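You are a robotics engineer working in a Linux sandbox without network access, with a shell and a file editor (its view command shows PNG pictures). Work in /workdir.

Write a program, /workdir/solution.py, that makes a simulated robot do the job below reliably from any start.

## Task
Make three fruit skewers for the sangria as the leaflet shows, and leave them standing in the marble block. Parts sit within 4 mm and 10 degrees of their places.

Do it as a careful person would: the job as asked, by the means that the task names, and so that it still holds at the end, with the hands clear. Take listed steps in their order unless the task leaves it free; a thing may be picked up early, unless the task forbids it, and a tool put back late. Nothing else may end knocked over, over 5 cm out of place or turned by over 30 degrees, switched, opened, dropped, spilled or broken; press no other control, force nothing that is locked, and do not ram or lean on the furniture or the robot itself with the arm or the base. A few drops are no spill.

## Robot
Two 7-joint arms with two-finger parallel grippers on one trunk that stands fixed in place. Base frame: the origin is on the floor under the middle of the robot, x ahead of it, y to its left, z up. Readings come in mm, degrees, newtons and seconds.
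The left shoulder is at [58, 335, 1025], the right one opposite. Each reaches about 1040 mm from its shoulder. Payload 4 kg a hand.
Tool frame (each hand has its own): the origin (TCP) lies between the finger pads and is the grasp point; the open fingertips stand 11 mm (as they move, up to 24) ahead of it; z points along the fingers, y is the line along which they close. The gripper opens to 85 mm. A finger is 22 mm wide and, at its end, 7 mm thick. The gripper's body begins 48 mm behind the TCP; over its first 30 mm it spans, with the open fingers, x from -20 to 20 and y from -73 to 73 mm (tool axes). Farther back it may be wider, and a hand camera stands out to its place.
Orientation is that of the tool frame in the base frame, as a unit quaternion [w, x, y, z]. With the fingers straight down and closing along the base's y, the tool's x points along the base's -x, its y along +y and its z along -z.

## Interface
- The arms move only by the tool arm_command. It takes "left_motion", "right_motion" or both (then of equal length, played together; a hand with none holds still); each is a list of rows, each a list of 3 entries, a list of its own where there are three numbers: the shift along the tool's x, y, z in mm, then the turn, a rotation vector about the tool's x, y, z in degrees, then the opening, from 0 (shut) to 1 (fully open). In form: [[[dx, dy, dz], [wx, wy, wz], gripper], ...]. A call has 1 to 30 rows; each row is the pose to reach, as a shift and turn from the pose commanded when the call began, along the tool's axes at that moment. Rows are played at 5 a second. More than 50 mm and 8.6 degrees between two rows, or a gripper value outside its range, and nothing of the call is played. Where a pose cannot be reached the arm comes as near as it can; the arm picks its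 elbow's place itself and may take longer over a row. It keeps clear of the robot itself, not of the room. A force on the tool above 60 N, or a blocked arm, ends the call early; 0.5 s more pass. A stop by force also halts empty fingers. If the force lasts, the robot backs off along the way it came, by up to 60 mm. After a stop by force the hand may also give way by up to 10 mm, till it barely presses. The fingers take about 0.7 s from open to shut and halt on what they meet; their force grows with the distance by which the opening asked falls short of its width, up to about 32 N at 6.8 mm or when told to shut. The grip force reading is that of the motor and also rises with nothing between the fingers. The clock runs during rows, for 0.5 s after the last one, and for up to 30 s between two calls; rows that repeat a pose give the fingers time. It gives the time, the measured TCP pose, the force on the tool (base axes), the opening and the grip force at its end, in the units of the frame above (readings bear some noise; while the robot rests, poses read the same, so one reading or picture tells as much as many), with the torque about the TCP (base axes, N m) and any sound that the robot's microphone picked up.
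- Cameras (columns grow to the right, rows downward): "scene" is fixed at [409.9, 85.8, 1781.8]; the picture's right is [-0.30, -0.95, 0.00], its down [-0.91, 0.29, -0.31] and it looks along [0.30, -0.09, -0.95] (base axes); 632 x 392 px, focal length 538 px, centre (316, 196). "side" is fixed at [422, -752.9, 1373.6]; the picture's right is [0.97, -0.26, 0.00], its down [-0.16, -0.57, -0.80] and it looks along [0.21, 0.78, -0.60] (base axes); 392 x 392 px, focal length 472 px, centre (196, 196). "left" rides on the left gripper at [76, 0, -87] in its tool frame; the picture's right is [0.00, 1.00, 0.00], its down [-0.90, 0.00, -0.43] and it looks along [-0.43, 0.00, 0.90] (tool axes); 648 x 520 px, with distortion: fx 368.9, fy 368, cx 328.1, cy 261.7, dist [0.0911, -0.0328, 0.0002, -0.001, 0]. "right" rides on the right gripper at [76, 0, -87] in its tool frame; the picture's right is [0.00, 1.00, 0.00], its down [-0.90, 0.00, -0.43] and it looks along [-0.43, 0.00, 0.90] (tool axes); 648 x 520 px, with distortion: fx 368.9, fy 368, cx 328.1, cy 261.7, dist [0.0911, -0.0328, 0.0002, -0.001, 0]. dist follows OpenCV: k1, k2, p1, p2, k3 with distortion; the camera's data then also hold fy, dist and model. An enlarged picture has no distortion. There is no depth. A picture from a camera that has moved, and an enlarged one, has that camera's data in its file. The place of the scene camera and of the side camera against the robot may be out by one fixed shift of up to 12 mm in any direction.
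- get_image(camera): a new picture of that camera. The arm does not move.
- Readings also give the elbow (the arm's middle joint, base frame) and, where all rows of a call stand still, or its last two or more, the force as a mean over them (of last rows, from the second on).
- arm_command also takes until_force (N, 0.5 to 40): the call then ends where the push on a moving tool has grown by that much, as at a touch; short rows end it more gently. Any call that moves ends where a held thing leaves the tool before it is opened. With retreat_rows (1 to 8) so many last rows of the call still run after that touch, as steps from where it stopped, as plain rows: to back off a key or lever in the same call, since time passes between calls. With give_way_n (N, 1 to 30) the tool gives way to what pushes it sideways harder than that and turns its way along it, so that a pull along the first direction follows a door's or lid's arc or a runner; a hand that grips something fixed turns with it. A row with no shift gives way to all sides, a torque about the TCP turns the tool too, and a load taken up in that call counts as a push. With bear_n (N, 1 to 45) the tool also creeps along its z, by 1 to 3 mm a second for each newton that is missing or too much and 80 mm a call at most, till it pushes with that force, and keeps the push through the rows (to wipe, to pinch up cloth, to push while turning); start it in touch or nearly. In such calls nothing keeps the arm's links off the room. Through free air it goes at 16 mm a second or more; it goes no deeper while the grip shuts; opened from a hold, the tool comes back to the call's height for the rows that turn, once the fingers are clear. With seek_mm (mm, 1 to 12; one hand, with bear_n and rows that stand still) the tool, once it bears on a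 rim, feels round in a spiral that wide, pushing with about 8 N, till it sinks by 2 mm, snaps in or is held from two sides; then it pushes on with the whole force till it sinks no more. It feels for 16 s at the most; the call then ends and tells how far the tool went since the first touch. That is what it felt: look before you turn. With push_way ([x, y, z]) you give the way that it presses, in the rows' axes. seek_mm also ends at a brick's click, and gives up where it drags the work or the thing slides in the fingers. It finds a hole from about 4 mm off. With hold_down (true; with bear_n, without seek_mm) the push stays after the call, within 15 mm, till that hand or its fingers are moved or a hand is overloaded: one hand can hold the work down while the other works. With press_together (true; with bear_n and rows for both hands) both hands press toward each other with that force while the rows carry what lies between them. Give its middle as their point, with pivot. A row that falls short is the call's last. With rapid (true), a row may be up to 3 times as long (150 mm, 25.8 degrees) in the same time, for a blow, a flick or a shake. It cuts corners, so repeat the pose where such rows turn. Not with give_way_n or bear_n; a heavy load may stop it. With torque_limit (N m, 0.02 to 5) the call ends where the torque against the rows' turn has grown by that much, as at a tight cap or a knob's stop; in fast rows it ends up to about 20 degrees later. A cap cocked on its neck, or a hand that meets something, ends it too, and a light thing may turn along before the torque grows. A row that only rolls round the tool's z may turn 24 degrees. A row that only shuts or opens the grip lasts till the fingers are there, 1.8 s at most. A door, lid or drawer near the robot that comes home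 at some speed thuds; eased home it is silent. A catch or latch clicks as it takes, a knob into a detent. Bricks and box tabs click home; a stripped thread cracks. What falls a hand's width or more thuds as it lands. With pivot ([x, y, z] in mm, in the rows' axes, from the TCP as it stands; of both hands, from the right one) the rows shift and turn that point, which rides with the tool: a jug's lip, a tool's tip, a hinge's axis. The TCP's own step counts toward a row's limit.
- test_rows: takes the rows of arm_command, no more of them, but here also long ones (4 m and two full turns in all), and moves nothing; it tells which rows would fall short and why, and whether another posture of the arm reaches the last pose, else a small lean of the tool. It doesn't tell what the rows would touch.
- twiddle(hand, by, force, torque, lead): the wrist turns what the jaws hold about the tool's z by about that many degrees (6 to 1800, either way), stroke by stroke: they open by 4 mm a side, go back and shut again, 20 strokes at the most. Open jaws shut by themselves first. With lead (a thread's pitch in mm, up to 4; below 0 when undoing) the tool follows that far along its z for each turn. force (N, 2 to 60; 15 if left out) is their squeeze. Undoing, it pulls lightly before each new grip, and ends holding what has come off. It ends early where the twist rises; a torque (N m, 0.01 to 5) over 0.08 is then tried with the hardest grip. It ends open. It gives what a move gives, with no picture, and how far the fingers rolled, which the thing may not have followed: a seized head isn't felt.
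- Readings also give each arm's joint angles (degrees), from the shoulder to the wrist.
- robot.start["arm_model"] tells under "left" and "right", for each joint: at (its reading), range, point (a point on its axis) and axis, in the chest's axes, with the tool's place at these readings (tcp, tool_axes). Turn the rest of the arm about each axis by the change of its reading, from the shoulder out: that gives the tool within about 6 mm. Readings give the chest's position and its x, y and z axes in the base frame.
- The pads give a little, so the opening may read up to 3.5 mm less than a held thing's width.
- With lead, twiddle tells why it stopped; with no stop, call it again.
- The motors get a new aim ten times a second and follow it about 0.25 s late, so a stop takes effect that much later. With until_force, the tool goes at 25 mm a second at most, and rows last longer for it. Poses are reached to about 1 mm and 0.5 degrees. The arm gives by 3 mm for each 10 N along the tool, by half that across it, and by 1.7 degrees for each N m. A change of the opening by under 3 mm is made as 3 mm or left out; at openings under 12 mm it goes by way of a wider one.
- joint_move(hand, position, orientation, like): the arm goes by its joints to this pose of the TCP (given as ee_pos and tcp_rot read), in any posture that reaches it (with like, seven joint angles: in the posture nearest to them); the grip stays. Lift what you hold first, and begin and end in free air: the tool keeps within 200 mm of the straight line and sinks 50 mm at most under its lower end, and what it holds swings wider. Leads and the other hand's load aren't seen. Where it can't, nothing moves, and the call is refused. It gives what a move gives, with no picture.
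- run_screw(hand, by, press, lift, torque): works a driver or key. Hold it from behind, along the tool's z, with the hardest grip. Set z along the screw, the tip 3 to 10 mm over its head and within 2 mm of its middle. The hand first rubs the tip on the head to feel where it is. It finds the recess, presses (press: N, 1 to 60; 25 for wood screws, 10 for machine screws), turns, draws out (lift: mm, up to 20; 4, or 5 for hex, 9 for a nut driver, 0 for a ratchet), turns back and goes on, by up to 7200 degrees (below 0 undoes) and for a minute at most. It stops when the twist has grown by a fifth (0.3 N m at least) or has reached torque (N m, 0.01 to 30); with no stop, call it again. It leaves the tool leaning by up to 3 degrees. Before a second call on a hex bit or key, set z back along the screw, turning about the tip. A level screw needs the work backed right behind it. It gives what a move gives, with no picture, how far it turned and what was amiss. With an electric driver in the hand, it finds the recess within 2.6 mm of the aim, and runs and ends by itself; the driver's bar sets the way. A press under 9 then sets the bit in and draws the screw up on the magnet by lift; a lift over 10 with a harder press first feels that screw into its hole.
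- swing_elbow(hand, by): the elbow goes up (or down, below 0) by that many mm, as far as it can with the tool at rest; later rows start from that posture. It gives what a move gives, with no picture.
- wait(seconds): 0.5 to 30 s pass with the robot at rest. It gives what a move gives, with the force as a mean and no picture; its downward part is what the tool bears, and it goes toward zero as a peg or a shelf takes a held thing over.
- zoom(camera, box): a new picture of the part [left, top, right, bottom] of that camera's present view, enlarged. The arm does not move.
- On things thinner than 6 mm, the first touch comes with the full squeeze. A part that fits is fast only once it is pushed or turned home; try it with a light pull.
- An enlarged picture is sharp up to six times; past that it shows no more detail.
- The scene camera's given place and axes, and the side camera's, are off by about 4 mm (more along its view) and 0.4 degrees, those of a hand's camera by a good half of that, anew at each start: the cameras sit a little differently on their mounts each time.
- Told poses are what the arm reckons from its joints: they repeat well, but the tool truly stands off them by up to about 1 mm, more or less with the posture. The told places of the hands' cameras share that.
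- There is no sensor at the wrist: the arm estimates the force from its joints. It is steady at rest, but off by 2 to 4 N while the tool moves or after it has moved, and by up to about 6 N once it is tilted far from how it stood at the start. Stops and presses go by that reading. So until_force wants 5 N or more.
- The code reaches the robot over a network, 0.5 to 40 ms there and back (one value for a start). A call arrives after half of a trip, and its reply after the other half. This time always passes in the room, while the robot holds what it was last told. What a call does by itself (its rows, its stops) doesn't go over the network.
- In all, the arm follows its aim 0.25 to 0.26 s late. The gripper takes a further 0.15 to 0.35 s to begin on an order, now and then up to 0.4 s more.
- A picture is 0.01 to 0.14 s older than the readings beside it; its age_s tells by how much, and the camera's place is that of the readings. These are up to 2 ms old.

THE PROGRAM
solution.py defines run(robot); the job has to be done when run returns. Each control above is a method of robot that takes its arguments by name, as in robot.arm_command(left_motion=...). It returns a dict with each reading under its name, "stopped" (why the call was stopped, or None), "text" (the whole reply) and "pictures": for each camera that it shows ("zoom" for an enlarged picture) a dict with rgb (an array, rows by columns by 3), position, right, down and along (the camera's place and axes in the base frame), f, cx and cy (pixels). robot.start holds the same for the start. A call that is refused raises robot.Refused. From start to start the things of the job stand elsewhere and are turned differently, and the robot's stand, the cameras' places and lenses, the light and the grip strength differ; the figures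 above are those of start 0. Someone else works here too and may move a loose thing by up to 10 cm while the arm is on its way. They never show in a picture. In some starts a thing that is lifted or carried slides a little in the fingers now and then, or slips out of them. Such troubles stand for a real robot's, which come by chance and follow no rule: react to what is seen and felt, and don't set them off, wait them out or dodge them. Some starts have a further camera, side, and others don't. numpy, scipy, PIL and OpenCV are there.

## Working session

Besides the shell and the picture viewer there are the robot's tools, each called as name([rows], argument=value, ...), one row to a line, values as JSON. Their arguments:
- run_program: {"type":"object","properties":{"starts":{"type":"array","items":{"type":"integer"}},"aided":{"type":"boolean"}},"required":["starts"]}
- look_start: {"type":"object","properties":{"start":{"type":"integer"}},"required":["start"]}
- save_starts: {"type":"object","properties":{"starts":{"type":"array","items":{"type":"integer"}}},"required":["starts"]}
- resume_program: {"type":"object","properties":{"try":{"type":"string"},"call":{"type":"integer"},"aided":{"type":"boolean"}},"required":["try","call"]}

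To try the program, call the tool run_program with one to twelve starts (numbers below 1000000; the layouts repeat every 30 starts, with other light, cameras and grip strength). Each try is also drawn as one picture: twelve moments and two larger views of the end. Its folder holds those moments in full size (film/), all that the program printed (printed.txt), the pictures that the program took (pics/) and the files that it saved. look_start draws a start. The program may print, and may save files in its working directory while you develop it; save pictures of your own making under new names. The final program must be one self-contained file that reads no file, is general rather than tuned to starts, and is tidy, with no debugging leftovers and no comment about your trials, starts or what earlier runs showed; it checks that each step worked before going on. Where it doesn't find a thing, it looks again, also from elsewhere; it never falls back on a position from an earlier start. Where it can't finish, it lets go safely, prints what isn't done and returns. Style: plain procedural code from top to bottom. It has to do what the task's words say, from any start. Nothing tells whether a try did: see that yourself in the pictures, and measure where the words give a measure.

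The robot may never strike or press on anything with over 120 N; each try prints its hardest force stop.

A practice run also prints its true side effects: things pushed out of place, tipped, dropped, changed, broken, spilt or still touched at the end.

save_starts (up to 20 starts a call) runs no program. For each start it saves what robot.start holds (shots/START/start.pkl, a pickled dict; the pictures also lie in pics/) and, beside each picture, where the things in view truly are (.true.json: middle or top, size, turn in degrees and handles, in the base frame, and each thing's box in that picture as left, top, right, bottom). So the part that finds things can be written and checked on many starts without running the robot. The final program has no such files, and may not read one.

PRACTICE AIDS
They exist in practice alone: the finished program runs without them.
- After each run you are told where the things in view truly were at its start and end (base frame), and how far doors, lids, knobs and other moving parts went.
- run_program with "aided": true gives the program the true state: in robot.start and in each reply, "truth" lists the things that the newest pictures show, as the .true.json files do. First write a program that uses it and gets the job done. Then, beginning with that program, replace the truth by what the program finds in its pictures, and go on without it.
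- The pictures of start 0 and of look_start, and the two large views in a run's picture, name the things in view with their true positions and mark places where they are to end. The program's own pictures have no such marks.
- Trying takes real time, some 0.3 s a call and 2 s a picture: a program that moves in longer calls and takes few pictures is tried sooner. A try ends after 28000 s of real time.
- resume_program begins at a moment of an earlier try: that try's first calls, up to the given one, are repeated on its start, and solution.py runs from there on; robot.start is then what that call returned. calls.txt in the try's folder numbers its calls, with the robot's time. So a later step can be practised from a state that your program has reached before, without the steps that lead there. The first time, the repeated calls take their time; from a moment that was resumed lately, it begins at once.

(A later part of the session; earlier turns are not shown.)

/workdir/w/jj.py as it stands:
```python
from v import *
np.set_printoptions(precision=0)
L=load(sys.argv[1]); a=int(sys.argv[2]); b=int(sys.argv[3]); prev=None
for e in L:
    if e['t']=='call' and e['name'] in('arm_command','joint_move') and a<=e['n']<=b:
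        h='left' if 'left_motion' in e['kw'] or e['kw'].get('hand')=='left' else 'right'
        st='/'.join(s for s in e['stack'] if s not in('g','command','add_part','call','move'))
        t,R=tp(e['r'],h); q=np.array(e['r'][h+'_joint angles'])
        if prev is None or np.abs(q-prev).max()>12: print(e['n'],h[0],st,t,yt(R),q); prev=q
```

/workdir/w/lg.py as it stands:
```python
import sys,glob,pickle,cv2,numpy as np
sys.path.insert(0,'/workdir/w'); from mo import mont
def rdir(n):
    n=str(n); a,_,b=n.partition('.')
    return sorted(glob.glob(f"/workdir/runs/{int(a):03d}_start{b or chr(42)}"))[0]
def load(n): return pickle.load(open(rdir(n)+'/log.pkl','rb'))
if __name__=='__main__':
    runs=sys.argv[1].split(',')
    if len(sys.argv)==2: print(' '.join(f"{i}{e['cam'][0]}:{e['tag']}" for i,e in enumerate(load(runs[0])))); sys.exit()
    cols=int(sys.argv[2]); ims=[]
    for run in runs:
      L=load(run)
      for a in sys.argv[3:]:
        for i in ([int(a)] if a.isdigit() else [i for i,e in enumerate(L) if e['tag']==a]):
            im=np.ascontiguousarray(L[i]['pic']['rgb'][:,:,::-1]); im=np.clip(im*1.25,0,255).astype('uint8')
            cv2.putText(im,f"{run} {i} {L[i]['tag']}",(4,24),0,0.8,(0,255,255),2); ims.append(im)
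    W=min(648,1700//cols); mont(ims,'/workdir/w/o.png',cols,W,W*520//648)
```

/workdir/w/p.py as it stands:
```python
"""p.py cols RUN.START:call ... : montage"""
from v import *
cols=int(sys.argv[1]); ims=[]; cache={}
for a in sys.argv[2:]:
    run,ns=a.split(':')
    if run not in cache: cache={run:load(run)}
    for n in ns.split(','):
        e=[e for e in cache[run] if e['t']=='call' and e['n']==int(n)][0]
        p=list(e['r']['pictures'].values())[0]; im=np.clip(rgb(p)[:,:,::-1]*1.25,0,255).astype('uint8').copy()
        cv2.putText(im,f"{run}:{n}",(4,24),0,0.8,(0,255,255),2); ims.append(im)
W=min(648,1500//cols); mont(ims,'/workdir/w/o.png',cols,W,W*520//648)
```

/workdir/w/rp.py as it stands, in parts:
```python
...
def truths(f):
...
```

```bash
cd /workdir/w; timeout 100 python3 v.py 13.14 90 240 | grep -v "fit_edges\|lower <" | cut -c1-200
```

```text
90 165s park/travel/move r 8 [ 560.4 -328.6  998.8] [40.2 20.3] op 30.1 F [0.4 0.7 1. ] 
91 178s park r 0 [ 560.  -330.1 1000. ] [40. 20.] op 30.1 F [0.  1.7 0.1] 
    91 choose_grasp < reach_for (orange) -> {thing:{kind:orange, at:[ 580. -249.  749.], yaw:0.00}, hand:right, angles:[50 40], position:[ 575.9 -253.9  772.7], opening:68}  
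92 180s pick/reach_for/travel/move r 7 [ 575.8 -253.6  827.8] [49.8 40. ] op 68.0 F [-1.6  0.9 -1.6] 
93 pick/reach_for/look get_image right
    93 scan < reach_for (right) -> None  
    93 choose_grasp < reach_for (orange) -> {thing:{kind:orange, at:[ 579. -248.  749.], yaw:0.00}, hand:right, angles:[50 40], position:[ 574.9 -252.9  772.7], opening:68}  
94 182s pick/reach_for/move r 2 [ 574.7 -252.6  815.1] [50.4 40. ] op 68.0 F [-1.5  2.   0.6] 
95 184s pick/reach_for/lower/move r 7 [ 575.1 -253.3  780.6] [49.9 40. ] op 68.0 F [-0.3  1.5  0. ] 
96 187s pick/reach_for/lower/move r 9 [ 574.6 -252.   768.8] [50.  40.1] op 68.0 F [-1.6  1.2  0.7] stopped in row 9 (right hand): the force on the 
97 188s pick/reach_for/move r 2 [ 574.5 -253.5  771.7] [50.1 40.1] op 68.0 F [-0.5  1.9 -0.1] 
98 pick/reach_for/look get_image right
    98 scan < reach_for (right) -> None  
    98 reach_for < pick (orange) -> {thing:{kind:orange, at:[ 579. -249.  749.], yaw:0.00}, hand:right, angles:[50 40], position:[ 574.9 -252.9  772.4], opening:68, ground:748.72}  
99 191s pick/set_opening r 2 [ 574.5 -253.6  772.1] [50.  40.1] op 50.4 F [-0.2  1.9 -0.1] 
100 192s pick/move r 3 [ 575.1 -253.2  814.6] [50.  40.1] op 50.4 F [-1.6  0.9 -1.1] 
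    100 pick < add_part (orange) -> None (orange, [-10.2   0.   22. ]) 
101 195s thread_fruit/travel/move r 13 [629.6  57.3 813.6] [ 3.5 39.5] op 50.4 F [-0.4  0.5  0.3] 
102 196s thread_fruit/move r 6 [629.4  57.1 868.6] [ 3.7 39.8] op 15.2 F [0.6 1.3 0.1] stopped in row 3 (right hand): the held thing le
103 197s recover/recover/move r 1 [629.4  57.1 868.7] [ 3.7 39.9] op 0.0 F [0.2 1.2 0.4] 
104 198s in_place/travel/move r 4 [644.5  58.9 857.3] [ 3.8 54.8] op 0.0 F [-0.3  1.6  1.7] 
105 in_place/look get_image right
    105 in_place < add_part (orange, 0) -> False  
106 201s survey/park/travel/move r 11 [ 559.7 -329.3 1001.9] [40.2 20.5] op 0.0 F [-0.1  2.9 -0.1] 
107 209s survey/park r 0 [ 560.4 -330.6 1000.4] [40.1 20. ] op 0.0 F [-0.3  2.2  0.2] 
108 211s survey/set_opening l 2 [ 560.2  329.6 1000.1] [-39.9  20.1] op 85.1 F [-0.8  0.7  0.2] 
109 213s survey/travel/move l 8 [630.  274.7 999.9] [ 0.  25.4] op 85.1 F [-3.9  2.4 -2. ] 
110 survey/look get_image left
111 215s survey/travel/move l 9 [640.1   0.2 959.8] [ 0.  25.4] op 85.1 F [-1.3  2.6 -0.3] 
112 survey/look get_image left
    112 fit_block < find_block () -> {top:[754.6 -11.8 776.5], yaw:3.90}  
113 218s survey/park/travel/move l 9 [ 559.9  330.7 1000.2] [-40.1  20.2] op 85.1 F [-2.3  1.3  1.1] 
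114 220s survey/set_opening r 2 [ 560.5 -330.3 1000.1] [40.1 20. ] op 85.1 F [-0.2  2.  -0.8] 
115 222s survey/travel/move r 8 [ 629.7 -274.8 1000.1] [-0.2 25.3] op 85.1 F [0.2 1.1 0.4] 
116 survey/look get_image right
117 225s survey/travel/move r 9 [639.5   0.1 959.8] [-0.2 25.5] op 85.1 F [-0.2  0.7  0.6] 
118 survey/look get_image right
    118 fit_block < find_block () -> {top:[754.4 -12.3 777.5], yaw:3.60}  
    118 scan < survey (left) -> None  
    118 scan < survey (right) -> None  
    118 scan < survey (left) -> None  
    118 scan < survey (right) -> None  
119 232s park/travel/move r 9 [ 561.8 -330.5  999.5] [40.4 20.3] op 85.1 F [-0.2  1.6  1.1] 
    119 choose_grasp < reach_for (orange) -> {thing:{kind:orange, at:[639.  61. 740.], yaw:0.00}, hand:left, angles:[-50  40], position:[634.9  65.9 763.7], opening:68}  
120 235s pick/reach_for/travel/move l 11 [633.6  66.1 818.9] [-49.8  39.9] op 68.5 F [-2.5  2.8  0. ] 
121 pick/reach_for/look get_image left
    121 scan < reach_for (left) -> None  
    121 choose_grasp < reach_for (orange) -> {thing:{kind:orange, at:[640.  57. 740.], yaw:0.00}, hand:left, angles:[-50  40], position:[635.9  61.9 763.7], opening:68}  
122 237s pick/reach_for/move l 2 [635.9  61.2 805.8] [-49.9  39.9] op 68.5 F [-2.8  2.4  1.9] 
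123 239s pick/reach_for/lower/move l 7 [635.9  61.9 771.1] [-50.4  39.9] op 68.5 F [-1.2  2.2  0.6] 
124 241s pick/reach_for/lower/move l 9 [636.3  62.9 759.8] [-50.   40.2] op 68.5 F [-0.2  2.3  0.8] stopped in row 9 (left hand): the force on the t
125 242s pick/reach_for/move l 2 [635.5  60.4 763. ] [-50.1  40.2] op 68.5 F [-1.5  1.7 -0.4] 
126 pick/reach_for/look get_image left
    126 scan < reach_for (left) -> None  
127 244s pick/reach_for/move l 3 [636.2  60.8 818.3] [-49.9  39.7] op 68.5 F [-1.2  1.7  1.7] 
    127 choose_grasp < reach_for (orange) -> {thing:{kind:orange, at:[ 755. -249.  749.], yaw:0.00}, hand:right, angles:[50 40], position:[ 750.9 -253.9  772.7], opening:68}  
128 247s pick/reach_for/use/park/travel/move l 9 [ 558.9  329.9 1000.5] [-39.9  20.3] op 68.5 F [-0.3  0.8 -0.8] 
129 249s pick/reach_for/travel/move r 9 [ 751.4 -253.8  827.5] [50.1 40.1] op 68.5 F [-0.3  1.7 -0.1] 
130 pick/reach_for/look get_image right
    130 scan < reach_for (right) -> None  
    130 choose_grasp < reach_for (orange) -> {thing:{kind:orange, at:[ 755. -248.  749.], yaw:0.00}, hand:right, angles:[50 40], position:[ 750.9 -252.9  772.7], opening:68}  
131 251s pick/reach_for/move r 2 [ 750.6 -252.9  814.9] [50. 40.] op 68.5 F [-0.7  2.5  0.7] 
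132 253s pick/reach_for/lower/move r 7 [ 750.5 -253.   780.4] [50.2 40.1] op 68.5 F [-0.8  2.1  0.7] 
133 255s pick/reach_for/lower/move r 9 [ 751.4 -252.9  768.4] [49.7 39.8] op 68.8 F [-1.2  0.8  6. ] 
134 256s pick/reach_for/move r 2 [ 750.6 -252.8  768.6] [50.2 39.7] op 68.5 F [0.8 2.1 3.2] 
135 pick/reach_for/look get_image right
    135 scan < reach_for (right) -> None  
    135 reach_for < pick (orange) -> {thing:{kind:orange, at:[ 756. -248.  749.], yaw:0.00}, hand:right, angles:[50 40], position:[ 750.9 -252.9  772. ], opening:68, ground:748.32}  
136 259s pick/set_opening r 2 [ 750.5 -253.1  771.9] [50. 40.] op 50.9 F [-0.4  0.8  7. ] 
137 260s pick/move r 3 [ 750.2 -252.4  809.7] [50.  39.8] op 50.9 F [-0.9  2.  -1.8] 
    137 pick < add_part (orange) -> None (orange, [-9.5  0.  22.8]) 
138 262s thread_fruit/travel/move r 5 [ 627.3 -252.3  809.2] [50.  39.9] op 50.9 F [ 0.2  1.1 -0.5] 
139 265s thread_fruit/travel/move r 13 [626.9  57.1 809.3] [ 3.6 40.1] op 50.9 F [ 0.   3.1 -0.4] 
140 267s thread_fruit/move r 6 [626.7  57.3 959.3] [ 3.8 40. ] op 50.9 F [0.5 0.7 0.1] 
141 268s thread_fruit/move r 5 [684.3  61.6 957.7] [ 3.2 40.3] op 49.9 F [-0.6  1.3  0.1] 
142 thread_fruit/look zoom right
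    142 fit_pin < thread_fruit ([749.5  65.5 922.5], 3.60) -> [749.   65.5 922.5]  
143 thread_fruit/look_down_bore/look zoom right
    143 fit_bore < look_down_bore (orange, [691.8  61.9 934.2]) -> [691.3  61.7 933.7]  
144 270s thread_fruit/aim_at_pin/move r 5 [742.3  65.4 956. ] [ 3.7 40. ] op 49.9 F [-0.6  2.4  0.6] 
145 thread_fruit/aim_at_pin/look_down_bore/look zoom right
    145 fit_bore < look_down_bore (orange, [749.2  65.7 932. ]) -> [749.3  65.7 932. ]  
    145 find_tip < aim_at_pin ([749.4  65.7 922.5], 2.80) -> [749.3  65.3 922.5]  
    145 aim_at_pin < thread_fruit ([749.   65.5 922.5], (3.60, 40)) -> [749.3  65.3 922.5] (orange, [-10.1   0.2  22.8]) 
146 271s thread_fruit/lower/move r 2 [742.1  65.5 951.8] [ 3.7 40. ] op 49.9 F [0.  2.2 0.4] 
147 274s thread_fruit/lower/move r 11 [742.6  65.6 930.6] [ 3.7 39.7] op 49.9 F [0.  1.7 0.5] 
148 278s thread_fruit/lower/move r 17 [742.8  65.2 849.6] [ 3.7 40. ] op 49.9 F [0.1 1.9 1.1] 
149 280s thread_fruit/lower/move r 9 [743.   64.8 841.4] [ 3.7 40. ] op 49.9 F [-1.1  0.9  3.3] stopped in row 8 (right hand): the force on the 
150 281s thread_fruit/let_go/move r 1 [741.9  65.  841.4] [ 3.4 40.3] op 49.9 F [0.  1.3 1.4] 
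151 282s thread_fruit/let_go/set_opening r 2 [742.5  64.3 841.4] [ 3.4 40.2] op 68.0 F [0.1 1.7 1.4] 
152 284s thread_fruit/let_go/move r 5 [708.1  62.6 893.9] [ 3.4 40.3] op 68.0 F [-0.5  0.9  0.2] 
153 285s in_place/travel/move r 3 [643.6  58.8 857.7] [ 3.9 54.7] op 68.0 F [0.6 1.9 0.1] 
154 in_place/look get_image right
    154 in_place < add_part (orange, 0) -> True  
155 288s park/travel/move r 11 [ 560.4 -329.2 1001.3] [40.  19.9] op 68.0 F [ 0.1  0.9 -0.1] 
156 296s park r 0 [ 560.3 -330.1 1000.5] [40.1 20.1] op 68.0 F [-1.1  2.2  0.2] 
    156 choose_grasp < reach_for (orange) -> {thing:{kind:orange, at:[ 669. -344.  749.], yaw:0.00}, hand:right, angles:[50 40], position:[ 664.9 -348.9  772.7], opening:68}  
157 298s pick/reach_for/travel/move r 8 [ 664.6 -349.5  827.5] [49.7 40. ] op 68.0 F [ 0.1  1.4 -0.6] 
158 pick/reach_for/look get_image right
    158 scan < reach_for (right) -> None  
    158 choose_grasp < reach_for (orange) -> {thing:{kind:orange, at:[ 669. -343.  749.], yaw:0.00}, hand:right, angles:[50 40], position:[ 664.9 -347.9  772.7], opening:68}  
159 300s pick/reach_for/move r 2 [ 664.4 -347.7  814.4] [50.2 40. ] op 68.0 F [-1.2  2.1  0. ] 
160 302s pick/reach_for/lower/move r 7 [ 665.1 -348.3  780.4] [50.1 40. ] op 68.0 F [-0.6  2.1  0.9] 
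161 305s pick/reach_for/lower/move r 9 [ 665.2 -347.9  768.5] [50.1 40.1] op 68.5 F [-2.2  0.1  6.9] 
162 306s pick/reach_for/move r 2 [ 665.1 -347.6  768.7] [49.6 39.6] op 68.0 F [-0.2 -0.4  2.7] 
163 pick/reach_for/look get_image right
    163 scan < reach_for (right) -> None  
    163 reach_for < pick (orange) -> {thing:{kind:orange, at:[ 669. -344.  749.], yaw:0.00}, hand:right, angles:[50 40], position:[ 664.9 -347.9  772.1], opening:68, ground:748.42}  
164 309s pick/set_opening r 2 [ 664.4 -347.9  771.8] [49.9 40. ] op 51.5 F [-1.9  1.3  6.7] 
165 310s pick/move r 3 [ 664.6 -347.2  809.6] [49.7 39.8] op 51.2 F [-1.6  1.6 -0.2] 
    165 pick < add_part (orange) -> None (orange, [-10.5   0.   21.7]) 
166 311s thread_fruit/travel/move r 2 [ 633.3 -348.2  810. ] [50.2 39.9] op 51.2 F [ 1.   1.2 -2.1] 
167 314s thread_fruit/travel/move r 14 [633.6 -19.4 809.5] [ 3.7 39.9] op 51.2 F [1.2 0.9 1.1] 
168 316s thread_fruit/move r 6 [633.9 -20.2 958.1] [ 3.3 40. ] op 51.2 F [-0.1  1.1 -0.5] 
169 318s thread_fruit/move r 5 [689.9 -15.9 957.8] [ 3.8 40.2] op 51.2 F [0.1 1.7 0.3] 
170 thread_fruit/look zoom right
    170 fit_pin < thread_fruit ([754.4 -12.3 922.5], 3.60) -> [754.4 -13.3 922.5]  
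171 thread_fruit/look_down_bore/look zoom right
    171 fit_bore < look_down_bore (orange, [695.9 -15.6 934.4]) -> [695.8 -15.8 933.6]  
172 319s thread_fruit/aim_at_pin/move r 5 [749.  -13.8 957.3] [ 3.8 39.9] op 51.2 F [-1.3  1.8  0.2] 
173 thread_fruit/aim_at_pin/look_down_bore/look zoom right
    173 fit_bore < look_down_bore (orange, [754.8 -13.5 933. ]) -> [754.9 -13.6 933.2]  
    173 find_tip < aim_at_pin ([755.  -13.5 922.5], 2.80) -> [754.7 -13.3 922.5]  
    173 aim_at_pin < thread_fruit ([754.4 -13.3 922.5], (3.60, 40)) -> [754.7 -13.3 922.5] (orange, [-10.9   0.2  22.3]) 
174 320s thread_fruit/lower/move r 2 [749.2 -12.7 950.7] [ 3.3 39.9] op 51.2 F [-1.4  1.9  1.1] 
175 323s thread_fruit/lower/move r 11 [748.3 -13.8 930.9] [ 3.6 40. ] op 51.2 F [-0.3  1.4  0.8] 
176 328s thread_fruit/lower/move r 17 [749.6 -14.4 849.9] [ 3.6 40.1] op 51.2 F [0.8 1.4 0.2] 
177 330s thread_fruit/lower/move r 9 [749.1 -12.9 841.4] [ 3.7 40.1] op 51.2 F [-0.5  1.7  1. ] stopped in row 9 (right hand): the force on the 
178 332s thread_fruit/let_go/move r 1 [748.6 -12.2 841.6] [ 3.7 40.2] op 51.2 F [0.  1.6 1. ] 
179 333s thread_fruit/let_go/set_opening r 2 [748.5 -12.5 841.6] [ 3.7 39.8] op 68.0 F [-0.4  1.5  0.2] 
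180 334s thread_fruit/let_go/move r 5 [713.6 -16.7 893.8] [ 3.6 39.8] op 68.0 F [ 1.1  1.2 -0.3] 
181 336s in_place/travel/move r 4 [650.3 -18.  857. ] [ 3.7 55.2] op 68.0 F [-0.1  2.   0.6] 
182 in_place/look get_image right
    182 in_place < add_part (orange, 1) -> True  
183 339s park/travel/move r 9 [ 558.3 -329.6 1000.1] [39.9 20.4] op 68.0 F [0.4 2.6 0. ] 
184 346s park r 0 [ 560.2 -329.3 1000.1] [40.1 20. ] op 68.0 F [-1.2  1.3  0.5] 
185 347s recover/recover/move r 1 [ 560.2 -329.2  999.9] [40.1 20. ] op 68.0 F [-1.3  1.2  0.5] 
186 350s in_place/travel/move r 9 [654.9 -97.4 857.6] [ 3.3 55. ] op 68.0 F [ 0.4 -0.5  0.6] 
187 in_place/look get_image right
    187 in_place < add_part (orange, 2) -> False  
188 352s survey/park/travel/move r 8 [ 560.1 -331.4  999.7] [40.1 20.1] op 68.0 F [ 0.4  1.2 -0.2] 
189 353s survey/set_opening l 2 [ 558.6  330.  1000.7] [-40.   20.3] op 85.1 F [-0.8  1.6  2.2] 
190 356s survey/travel/move l 8 [630.1 274.4 999.6] [-0.2 25.3] op 85.1 F [-3.   3.5  0.8] 
191 survey/look get_image left
192 358s survey/travel/move l 9 [641.2   0.4 959.7] [ 0.3 25.7] op 85.1 F [ 0.1 -0.6  0.3] 
193 survey/look get_image left
    193 fit_block < find_block () -> None  
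    193 fit_block < find_block () -> {top:[755.1 -11.5 777.8], yaw:3.52}  
194 361s survey/park/travel/move l 9 [ 560.1  330.8 1000.5] [-39.9  20. ] op 85.1 F [-0.1  2.3  0. ] 
195 363s survey/set_opening r 2 [ 560.6 -330.6 1000.1] [40.2 20. ] op 84.8 F [0.7 0.7 0.1] 
196 365s survey/travel/move r 8 [ 630.2 -274.6 1000.2] [-0.1 25.7] op 84.8 F [ 0.1  1.  -0.4] 
197 survey/look get_image right
198 367s survey/travel/move r 9 [639.3  -0.2 959.8] [-0.  25.4] op 84.8 F [ 0.3  1.4 -0.1] 
199 survey/look get_image right
    199 fit_block < find_block () -> None  
    199 fit_block < find_block () -> {top:[754.4 -11.5 778.4], yaw:3.38}  
    199 scan < survey (left) -> None  
    199 scan < survey (right) -> None  
    199 scan < survey (left) -> None  
    199 scan < survey (right) -> None  
200 374s park/travel/move r 9 [ 560.5 -330.1  999.9] [40.3 20.1] op 84.8 F [-0.5  2.2 -0.4] 
    200 choose_grasp < reach_for (orange) -> {thing:{kind:orange, at:[633. 129. 740.], yaw:0.00}, hand:left, angles:[-50  40], position:[628.9 133.9 763.7], opening:68}  
201 376s pick/reach_for/travel/move l 9 [628.3 133.9 818.3] [-49.9  40. ] op 68.5 F [-4.8  0.5  0.4] 
202 pick/reach_for/look get_image left
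    202 scan < reach_for (left) -> None  
    202 choose_grasp < reach_for (orange) -> {thing:{kind:orange, at:[631. 127. 740.], yaw:0.00}, hand:left, angles:[-50  40], position:[626.9 131.9 763.7], opening:68}  
203 378s pick/reach_for/move l 2 [627.  132.1 805.7] [-50.4  39.9] op 68.5 F [-0.2  1.2  1.4] 
204 380s pick/reach_for/lower/move l 7 [626.7 131.7 771.7] [-49.9  40.1] op 68.5 F [-3.5  3.3  1. ] 
205 382s pick/reach_for/lower/move l 9 [626.9 131.9 760.1] [-49.9  40.1] op 68.5 F [-1.6  2.7  2.2] stopped in row 9 (left hand): the force on the t
206 383s pick/reach_for/move l 2 [626.7 131.8 763.3] [-49.8  40. ] op 68.5 F [-1.5  2.2  0. ] 
207 pick/reach_for/look get_image left
    207 scan < reach_for (left) -> None  
    207 reach_for < pick (orange) -> {thing:{kind:orange, at:[630. 129. 740.], yaw:0.00}, hand:left, angles:[-50  40], position:[626.9 131.9 763.7], opening:68, ground:740.02}  
208 386s pick/set_opening l 2 [626.8 132.1 763.7] [-49.9  39.9] op 51.2 F [-0.8  2.8  0.5] 
209 387s pick/move l 3 [627.  131.8 805.2] [-50.4  40. ] op 51.2 F [-0.6  2.2 -1.2] 
    209 pick < add_part (orange) -> None (orange, [-11.8  -0.   21. ]) 
210 391s thread_fruit/travel/move l 10 [641.9 -95.1 804.2] [ 3.8 39.9] op 51.2 F [-2.6  2.   0.5] 
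211 392s thread_fruit/move l 7 [640.7 -96.1 959.7] [ 3.7 39.8] op 28.5 F [-4.2  2.   0. ] stopped in row 7 (left hand): the held thing lef
212 394s recover/recover/move l 1 [640.7 -96.3 959.6] [ 3.6 39.9] op 0.0 F [-3.8  2.7 -0.6] 
213 395s in_place/travel/move l 4 [654.9 -96.8 858.5] [ 3.5 54.9] op 0.0 F [-2.8  1.3 -1.1] 
214 in_place/look get_image left
    214 in_place < add_part (orange, 2) -> False  
215 399s survey/park/travel/move l 12 [ 559.7  329.8 1000.2] [-40.1  20.2] op 0.0 F [-1.5  2.2  0. ] 
216 407s survey/park l 0 [ 560.3  330.5 1000.1] [-39.9  20. ] op 0.0 F [-2.9  0.7  0.6] 
217 409s survey/set_opening l 2 [560.4 330.5 999.9] [-39.9  20. ] op 85.1 F [-2.9  0.7  0.6] 
218 411s survey/travel/move l 8 [ 604.7  273.9 1001. ] [ 0.  25.8] op 85.1 F [-1.9  2.3  0.6] 
219 survey/look get_image left
220 414s survey/travel/move l 9 [613.9   0.3 959. ] [ 0.1 25.3] op 85.1 F [-3.1  2.3  0. ] 
221 survey/look get_image left
    221 fit_block < find_block () -> {top:[754.8 -11.5 777.7], yaw:3.82}  
222 416s survey/park/travel/move l 9 [ 560.3  331.2 1000.6] [-40.3  20.2] op 85.1 F [-0.2  0.5  1.2] 
223 419s survey/travel/move r 8 [ 605.2 -275.3 1000.4] [-0.2 25.7] op 84.8 F [ 0.6  1.1 -0.3] 
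224 survey/look get_image right
225 421s survey/travel/move r 9 [613.5  -0.1 959.9] [ 0.4 25.5] op 84.8 F [-0.3  1.3  0.5] 
226 survey/look get_image right
    226 fit_block < find_block () -> {top:[754.4 -11.5 778.7], yaw:3.64}  
    226 scan < survey (left) -> None  
    226 scan < survey (right) -> None  
    226 scan < survey (left) -> None  
    226 scan < survey (right) -> None  
227 428s park/travel/move r 9 [ 558.4 -330.  1000.4] [39.5 19.9] op 84.8 F [1.3 1.5 0.3] 
    227 choose_grasp < reach_for (orange) -> {thing:{kind:orange, at:[649. -99. 740.], yaw:0.00}, hand:left, angles:[-50  40], position:[644.9 -94.1 763.7], opening:68}  
228 432s pick/reach_for/travel/move l 14 [647.  -93.4 818.9] [-49.5  39.8] op 68.0 F [-2.1  3.6 -1.3] 
229 pick/reach_for/look get_image left
    229 scan < reach_for (left) -> None  
    229 choose_grasp < reach_for (orange) -> {thing:{kind:orange, at:[649. -95. 740.], yaw:0.00}, hand:left, angles:[-50  40], position:[644.9 -90.1 763.7], opening:68}  
230 434s pick/reach_for/move l 2 [644.  -89.9 804.9] [-50.   40.4] op 68.0 F [-0.8  2.3  0.8] 
231 436s pick/reach_for/lower/move l 7 [645.7 -89.8 771.7] [-50.1  39.9] op 68.0 F [-1.4  2.9  0.3] 
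232 438s pick/reach_for/lower/move l 9 [644.7 -90.5 759.8] [-50.1  39.9] op 68.5 F [-0.9  2.9  2.7] stopped in row 9 (left hand): the force on the t
233 439s pick/reach_for/move l 2 [644.8 -90.5 762.9] [-50.1  39.9] op 68.0 F [0.  2.4 0.4] 
234 pick/reach_for/look get_image left
    234 scan < reach_for (left) -> None  
    234 reach_for < pick (orange) -> {thing:{kind:orange, at:[650. -97. 740.], yaw:0.00}, hand:left, angles:[-50  40], position:[644.9 -90.1 763.4], opening:68, ground:739.72}  
235 442s pick/set_opening l 2 [645.3 -90.3 764. ] [-50.1  40. ] op 50.4 F [-1.9  2.   1.4] 
236 443s pick/move l 3 [644.6 -90.  805.6] [-50.2  39.8] op 50.4 F [-0.5  2.5 -1. ] 
    236 pick < add_part (orange) -> None (orange, [-9.4  0.  23.8]) 
237 444s thread_fruit/travel/move l 1 [637.3 -90.1 805.1] [-49.8  40.3] op 50.4 F [-0.3  2.3  0.4] 
238 446s thread_fruit/travel/move l 8 [637.5 -97.4 806.1] [ 3.7 39.9] op 50.4 F [-1.7  2.6 -0.8] 
239 448s thread_fruit/move l 7 [636.5 -97.3 899.2] [ 3.9 40. ] op 39.2 F [-1.3  1.4 -0.7] stopped in row 5 (left hand): the held thing lef
```

```bash
cd /workdir/w; timeout 100 python3 jj.py 13.10 0 60; timeout 100 python3 v.py 13.10 36 48 | cut -c1-200;  timeout 100 python3 v.py 13.7 62 73 | cut -c1-200; timeout 100 python3 v.py 13.8 64 76 | cut -c1-200; cat h.py
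```

```text
1 r survey/park/travel [ 560. -330. 1000.] [40. 20.] [-33.  23. -33.  95.  -2.  51.  45.]
2 l survey/travel [ 629.  275. 1000.] [-0. 26.] [18. 22. 16. 94. -6. 39. -1.]
5 l survey/travel [641.   0. 960.] [ 0. 25.] [ 48.  40.  23.  73.  -1.  48. -33.]
7 l survey/park/travel [ 561.  330. 1001.] [-40.  20.] [-11.  19.  -2.  95. -18.  53.  59.]
8 r survey/travel [ 630. -275. 1000.] [-0. 25.] [  2.  22.  -7.  93.   9.  40. -14.]
11 r survey/travel [640.  -0. 958.] [-0. 25.] [ 37.  39.   1.  72.  19.  50. -46.]
13 r park/travel [ 561. -330.  998.] [40. 21.] [-32.  23. -31.  95.  -4.  51.  46.]
14 r pick/reach_for/travel [680.   1. 820.] [-95. -22.] [  23.   60.    8.   55.  -31.   61. -100.]
23 r stand_skewer/travel [604. -51. 857.] [ 4. 68.] [ 91.  83.  74. 123.  12. -34. -92.]
25 r stand_skewer [673.  71. 856.] [ 4. 68.] [ 86.  80.  69.  96.  12. -10. -90.]
36 r in_place/travel [645.  68. 857.] [ 4. 55.] [ 79.  62.  53.  96.  20.  -1. -79.]
38 r park/travel [ 561. -330.  999.] [40. 20.] [-53.  40. -75.  94.  34.  58.  14.]
41 r in_place/travel [650. -10. 857.] [ 4. 55.] [ 74.  58.  52. 107.   7. -13. -60.]
43 r survey/park/travel [ 560. -329. 1001.] [40. 20.] [-54.  41. -77.  94.  36.  59.  12.]
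44 r survey/park [ 560. -329. 1000.] [40. 20.] [ -9.  19.   1.  96. -19.  53.  59.]
45 l survey/travel [ 630.  275. 1000.] [ 0. 26.] [17. 22. 14. 94. -5. 39. -2.]
47 l survey/travel [639.   0. 960.] [ 0. 26.] [ 47.  39.  19.  73.   3.  48. -36.]
49 l survey/park/travel [ 560.  331. 1000.] [-40.  20.] [-13.  20.  -4.  95. -17.  54.  58.]
51 r survey/travel [ 630. -274. 1001.] [-0. 26.] [19. 22. 16. 94. -6. 39. -1.]
53 r survey/travel [639.  -0. 960.] [ 0. 25.] [ 48.  39.  22.  74.  -0.  48. -33.]
55 r park/travel [ 562. -330. 1000.] [40. 20.] [-12.  19.  -3.  95. -18.  53.  58.]
56 l pick/reach_for/travel [639. -55. 822.] [ 90. -22.] [ 35.  59.  24.  59. -47.  64. -92.]
36 63s in_place/travel/move r 3 [644.7  67.7 857.3] [ 3.9 55.2] op 30.0 F [1.7 0.2 1.1] 
37 in_place/look get_image right
    37 in_place < add_part (skewer, 0) -> True  
38 68s park/travel/move r 11 [ 561.2 -329.8  999.1] [40.  19.9] op 30.0 F [ 4.1 -1.1  0.3] 
REFUSED joint_move it found no way there; nothing moved
40 69s recover/recover/move r 1 [ 561.2 -329.8  999. ] [40.1 20. ] op 30.0 F [ 3.4 -0.4  1.4] 
41 73s in_place/travel/move r 11 [650.5 -10.5 857. ] [ 4.1 55.2] op 30.0 F [2.  2.1 0.9] 
42 in_place/look get_image right
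    42 in_place < add_part (skewer, 1) -> False  
43 78s survey/park/travel/move r 10 [ 559.7 -329.4 1000.6] [40.  20.1] op 30.0 F [3.4 0.2 0.2] 
44 82s survey/park r 0 [ 560.  -329.4  999.5] [39.8 20.1] op 30.0 F [ 2.3  0.6 -1. ] 
45 84s survey/travel/move l 8 [ 630.2  274.9 1000. ] [ 0.  25.7] op 85.2 F [ 0.  -1.2 -2.9] 
46 survey/look get_image left
47 86s survey/travel/move l 9 [639.4   0.2 960.1] [ 0.1 25.5] op 85.2 F [ 0.8 -0.8 -1.4] 
48 survey/look get_image left
    48 fit_edges < fit_block ((754.00, 0.00, 778.00, 3.00), (10, 10, 8, 3)) -> ([756.   -0.1 776.8   4.1], 0.90)  
    48 fit_block < find_block () -> {top:[756.   -0.1 776.8], yaw:4.11}  
62 109s stand_skewer/lower/move r 3 [752.2   3.8 836.4] [ 0.6 68. ] op 16.0 F [0.5 0.2 0.2] 
    62 lower < stand_skewer (right, [751.6   3.7 836.4]) -> 836.40 (skewer, [-42.6   0.3  38.8]) 
63 113s stand_skewer/lower/move r 16 [751.6   3.5 810.7] [ 0.6 68.4] op 16.0 F [-1.4 -0.3  6.2] 
    63 lower < stand_skewer (right, [751.6   3.7 806.4], 816.38) -> 810.70 (skewer, [-42.6   0.3  38.8]) 
    63 handle_is_in < stand_skewer ([771.6   3.6 778.4], 0.63) -> True (skewer, [-42.6   0.3  38.8]) 
64 114s stand_skewer/let_go/move r 1 [752.    3.5 810.8] [ 0.5 68.1] op 16.0 F [-0.8  0.   5.6] 
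65 116s stand_skewer/let_go/set_opening r 2 [751.9   3.4 810.8] [ 0.5 68.1] op 30.0 F [0.  0.4 0.5] 
66 117s stand_skewer/let_go/move r 4 [699.3   3.  838. ] [ 0.5 67.4] op 30.0 F [0.6 0.3 0. ] 
67 118s in_place/travel/move r 3 [667.5   1.4 858.1] [ 1.  55.3] op 30.0 F [ 0.   0.5 -1.3] 
68 in_place/look get_image right
    68 in_place < add_part (skewer, 1) -> True  
69 122s park/travel/move r 10 [ 561.1 -328.6  999.7] [39.8 20. ] op 30.0 F [ 0.4 -0.7  0.6] 
70 127s park r 0 [ 559.9 -329.8  999.6] [39.8 19.8] op 30.0 F [ 0.7 -0.3 -0.7] 
71 128s recover/recover/move r 1 [ 559.8 -329.8  999.7] [39.8 19.8] op 30.0 F [ 0.7 -0.4 -0.8] 
72 130s in_place/travel/move r 9 [668.  -76.7 859.3] [ 1.2 55.4] op 30.0 F [ 0.5 -0.3  0.1] 
73 in_place/look get_image right
    73 in_place < add_part (skewer, 2) -> False  
64 111s park/travel/move l 10 [560.  329.7 998.6] [-39.9  19.9] op 30.0 F [-0.7 -1.6  1.1] 
65 116s park l 0 [ 559.5  329.6 1000.1] [-40.1  19.9] op 30.0 F [-0.4 -0.9  0.9] 
    65 choose_grasp < reach_for (skewer) -> {thing:{kind:skewer, at:[561.  18. 740.], yaw:285.00}, hand:right, angles:[-75. -22.], position:[566.7  -3.1 767.2], opening:30}  
66 120s pick/reach_for/travel/move r 19 [567.2  -3.2 821.7] [-74.9 -21.8] op 30.0 F [-0.5 -0.5  0.3] 
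67 pick/reach_for/look get_image right
    67 scan < reach_for (right) -> None  
    67 choose_grasp < reach_for (skewer) -> {thing:{kind:skewer, at:[561.  16. 740.], yaw:284.50}, hand:right, angles:[-75.5 -22. ], position:[566.5  -5.2 767.2], opening:30}  
68 122s pick/reach_for/move r 2 [566.3  -4.8 809.3] [-75.7 -22.4] op 30.0 F [0.6 2.  0.8] 
69 124s pick/reach_for/lower/move r 7 [566.6  -5.6 775.4] [-75.5 -21.8] op 30.0 F [ 0.1 -1.1  0.3] 
    69 lower < reach_for (right, [566.5  -5.2 775.2]) -> 775.40  
70 127s pick/reach_for/lower/move r 9 [566.5  -5.8 766.1] [-75.6 -21.8] op 30.0 F [1.3 0.1 2.1] stopped in row 9 (right hand): the force on the 
    70 lower < reach_for (right, [566.5  -5.2 758.2], 771.19) -> 766.10  
71 128s pick/reach_for/move r 2 [566.5  -4.5 767.1] [-75.  -21.8] op 30.0 F [ 0.1  0.6 -1.5] 
72 pick/reach_for/look get_image right
    72 scan < reach_for (right) -> None  
73 130s pick/reach_for/move r 3 [565.5  -4.6 822.2] [-75.5 -22.1] op 30.0 F [1.3 0.6 0.4] 
74 131s recover/recover/move r 2 [566.4  -4.9 859.8] [-75.7 -22.1] op 30.0 F [-0.6 -0.1 -0.4] 
75 134s in_place/travel/move r 16 [668.3 -68.8 856.8] [-1.9 55. ] op 30.0 F [ 0.4 -1.1  0.5] 
76 in_place/look get_image right
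    76 in_place < add_part (skewer, 2) -> False  
"""in-hand history of the carried thing from truth: prints first pose and every change"""
from rp import *
def history(run,thr=2.2):
    L=load(run); ref=None; last=L[0]['r']; prev=None
    for e in L:
        if e['t']!='call' or e['name'] in('get_image','zoom') or not e['r'].get('truth'): continue
        r=e['r']; h='left' if 'left_motion' in e['kw'] or e['kw'].get('hand')=='left' else 'right'
        rows=e['kw'].get(h+'_motion')
        if not rows or rows[-1][2]>0: ref=None; continue
        t,R=tp(r,h); T=[x for x in r['truth'] if x['name'] in KIND and (ref is None or x['name']==ref[0])]
        if not T: continue
        x=min(T,key=lambda x:np.linalg.norm(x['centre']-(t if ref is None else t+R@ref[1]))); p=(x['centre']-t)@R
        st='/'.join(s for s in e['stack'] if s not in('g','command','add_part','call'))
        if ref is None: ref=(x['name'],p,r['time'])
        elif np.linalg.norm(p-ref[1])>thr:
            print(run,e['n'],f"{r['time']:.0f}s (+{r['time']-ref[2]:.0f})",st,KIND[x['name']],'moved in hand',R@(p-ref[1]),'tilt',x['tilt'],'op',r[h+'_opening'],(r['stopped'] or '')[:40]); ref=(x['name'],p,ref[2])
if __name__=='__main__':
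    for r in sys.argv[1].split(','): history(r)
```

```bash
cd /workdir/w; cat > th.py <<'EOF'
"""th.py RUN.START kind from to: list of things after each scan vs truth"""
from rp import *
L=load(sys.argv[1]); kind=sys.argv[2]; n=0; T=None
for e in L:
    if e['t']=='call':
        n=e['n']
        if e['name']=='get_image': T=truths(Record(truth=e['r'].get('truth') or []))
    if e['t']=='fn' and e['name']=='scan' and int(sys.argv[3])<=n<=int(sys.argv[4]):
        print(n,'seen',[(tuple(int(v) for v in t.at),int(t.yaw)) for t in e['things'] if t.kind==kind],'true',[(tuple(int(v) for v in t.at),int(t.yaw),t.raw['tilt']) for t in T if t.kind==kind])
EOF
timeout 100 python3 th.py 13.7 skewer 0 90; echo; timeout 100 python3 th.py 13.8 skewer 60 100; echo;  timeout 100 python3 th.py 13.14 orange 118 130
```

```text
12 seen [((690, 55, 740), 268), ((640, -30, 740), 91)] true [((575, 105, 748), 270, 90), ((637, -31, 748), 91, 90), ((687, 53, 748), 268, 90)]
12 seen [((639, -31, 740), 91), ((689, 54, 740), 268)] true [((575, 105, 748), 270, 90), ((637, -31, 748), 91, 90), ((687, 53, 748), 268, 90)]
12 seen [((690, 54, 740), 268), ((639, -31, 740), 91)] true [((575, 105, 748), 270, 90), ((637, -31, 748), 91, 90), ((687, 53, 748), 268, 90)]
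12 seen [((641, -32, 740), 92), ((690, 54, 740), 268)] true [((575, 105, 748), 270, 90), ((637, -31, 748), 91, 90), ((687, 53, 748), 268, 90)]
15 seen [((687, 54, 740), 268), ((641, -32, 740), 92), ((574, 87, 740), 269)] true [((575, 105, 748), 270, 90), ((637, -31, 748), 91, 90), ((687, 53, 748), 268, 90)]
20 seen [((688, 55, 740), 268), ((641, -32, 740), 92), ((574, 87, 740), 269)] true [((575, 105, 748), 270, 90), ((637, -31, 748), 91, 90), ((687, 53, 748), 268, 90)]
41 seen [((574, 87, 740), 269)] true [((575, 105, 748), 270, 90), ((676, -104, 748), 90, 90), ((770, 82, 840), 1, 0)]
44 seen [((575, 106, 740), 270)] true [((575, 105, 748), 270, 90), ((676, -104, 748), 90, 90), ((770, 82, 840), 1, 0)]
46 seen [((575, 105, 740), 270)] true [((575, 105, 748), 270, 90), ((676, -104, 748), 90, 90), ((770, 82, 840), 1, 0)]
51 seen [((575, 107, 740), 270)] true [((575, 105, 748), 270, 90), ((676, -104, 748), 90, 90), ((770, 82, 840), 1, 0)]
85 seen [((680, -103, 740), 91)] true [((771, 3, 840), 0, 0), ((676, -104, 748), 90, 90), ((770, 82, 840), 1, 0)]
85 seen [((678, -105, 740), 91)] true [((771, 3, 840), 0, 0), ((676, -104, 748), 90, 90), ((770, 82, 840), 1, 0)]
85 seen [((678, -105, 740), 91)] true [((771, 3, 840), 0, 0), ((676, -104, 748), 90, 90), ((770, 82, 840), 1, 0)]
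85 seen [((680, -104, 740), 91)] true [((771, 3, 840), 0, 0), ((676, -104, 748), 90, 90), ((770, 82, 840), 1, 0)]
88 seen [((677, -102, 740), 91)] true [((771, 3, 840), 0, 0), ((676, -104, 748), 90, 90), ((770, 82, 840), 1, 0)]

67 seen [((561, 16, 740), 284)] true [((560, 17, 748), 285, 90), ((774, 5, 840), -2, 0), ((776, 83, 840), -1, 0)]
72 seen [] true [((629, 5, 748), 284, 90), ((774, 5, 840), -2, 0), ((776, 83, 840), -1, 0)]
89 seen [((626, 4, 740), 289)] true [((629, 5, 748), 284, 90), ((774, 5, 840), -2, 0), ((776, 83, 840), -1, 0)]
89 seen [((627, 3, 740), 289)] true [((629, 5, 748), 284, 90), ((774, 5, 840), -2, 0), ((776, 83, 840), -1, 0)]
89 seen [((627, 3, 740), 289)] true [((629, 5, 748), 284, 90), ((774, 5, 840), -2, 0), ((776, 83, 840), -1, 0)]
89 seen [((627, 3, 740), 289)] true [((629, 5, 748), 284, 90), ((774, 5, 840), -2, 0), ((776, 83, 840), -1, 0)]
92 seen [((626, 3, 740), 288)] true [((629, 5, 748), 284, 90), ((774, 5, 840), -2, 0), ((776, 83, 840), -1, 0)]
97 seen [((626, 2, 740), 289)] true [((629, 5, 748), 284, 90), ((774, 5, 840), -2, 0), ((776, 83, 840), -1, 0)]

118 seen [((639, 54, 740), 0), ((756, -244, 749), 0)] true [((755, -248, 755), 41, 0), ((635, 57, 746), -45, 0), ((669, -343, 755), -25, 0)]
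118 seen [((640, 56, 740), 0), ((756, -244, 749), 0)] true [((755, -248, 755), 41, 0), ((635, 57, 746), -45, 0), ((669, -343, 755), -25, 0)]
118 seen [((639, 61, 740), 0), ((756, -244, 749), 0)] true [((755, -248, 755), 41, 0), ((635, 57, 746), -45, 0), ((669, -343, 755), -25, 0)]
118 seen [((755, -249, 749), 0), ((669, -344, 749), 0), ((639, 61, 740), 0)] true [((755, -248, 755), 41, 0), ((635, 57, 746), -45, 0), ((669, -343, 755), -25, 0)]
121 seen [((640, 57, 740), 0), ((755, -249, 749), 0), ((669, -344, 749), 0)] true [((755, -248, 755), 41, 0), ((635, 57, 746), -45, 0), ((669, -343, 755), -25, 0)]
126 seen [((755, -249, 749), 0), ((669, -344, 749), 0)] true [((755, -248, 755), 41, 0), ((626, 127, 746), -45, 0), ((669, -343, 755), -25, 0)]
130 seen [((755, -248, 749), 0), ((669, -344, 749), 0)] true [((755, -248, 755), 41, 0), ((626, 127, 746), -45, 0), ((669, -343, 755), -25, 0)]
```

```bash
cd /workdir/w; timeout 100 python3 p.py 3 13.14:118,121,202,207,229,234
```

```text
(no output)
```

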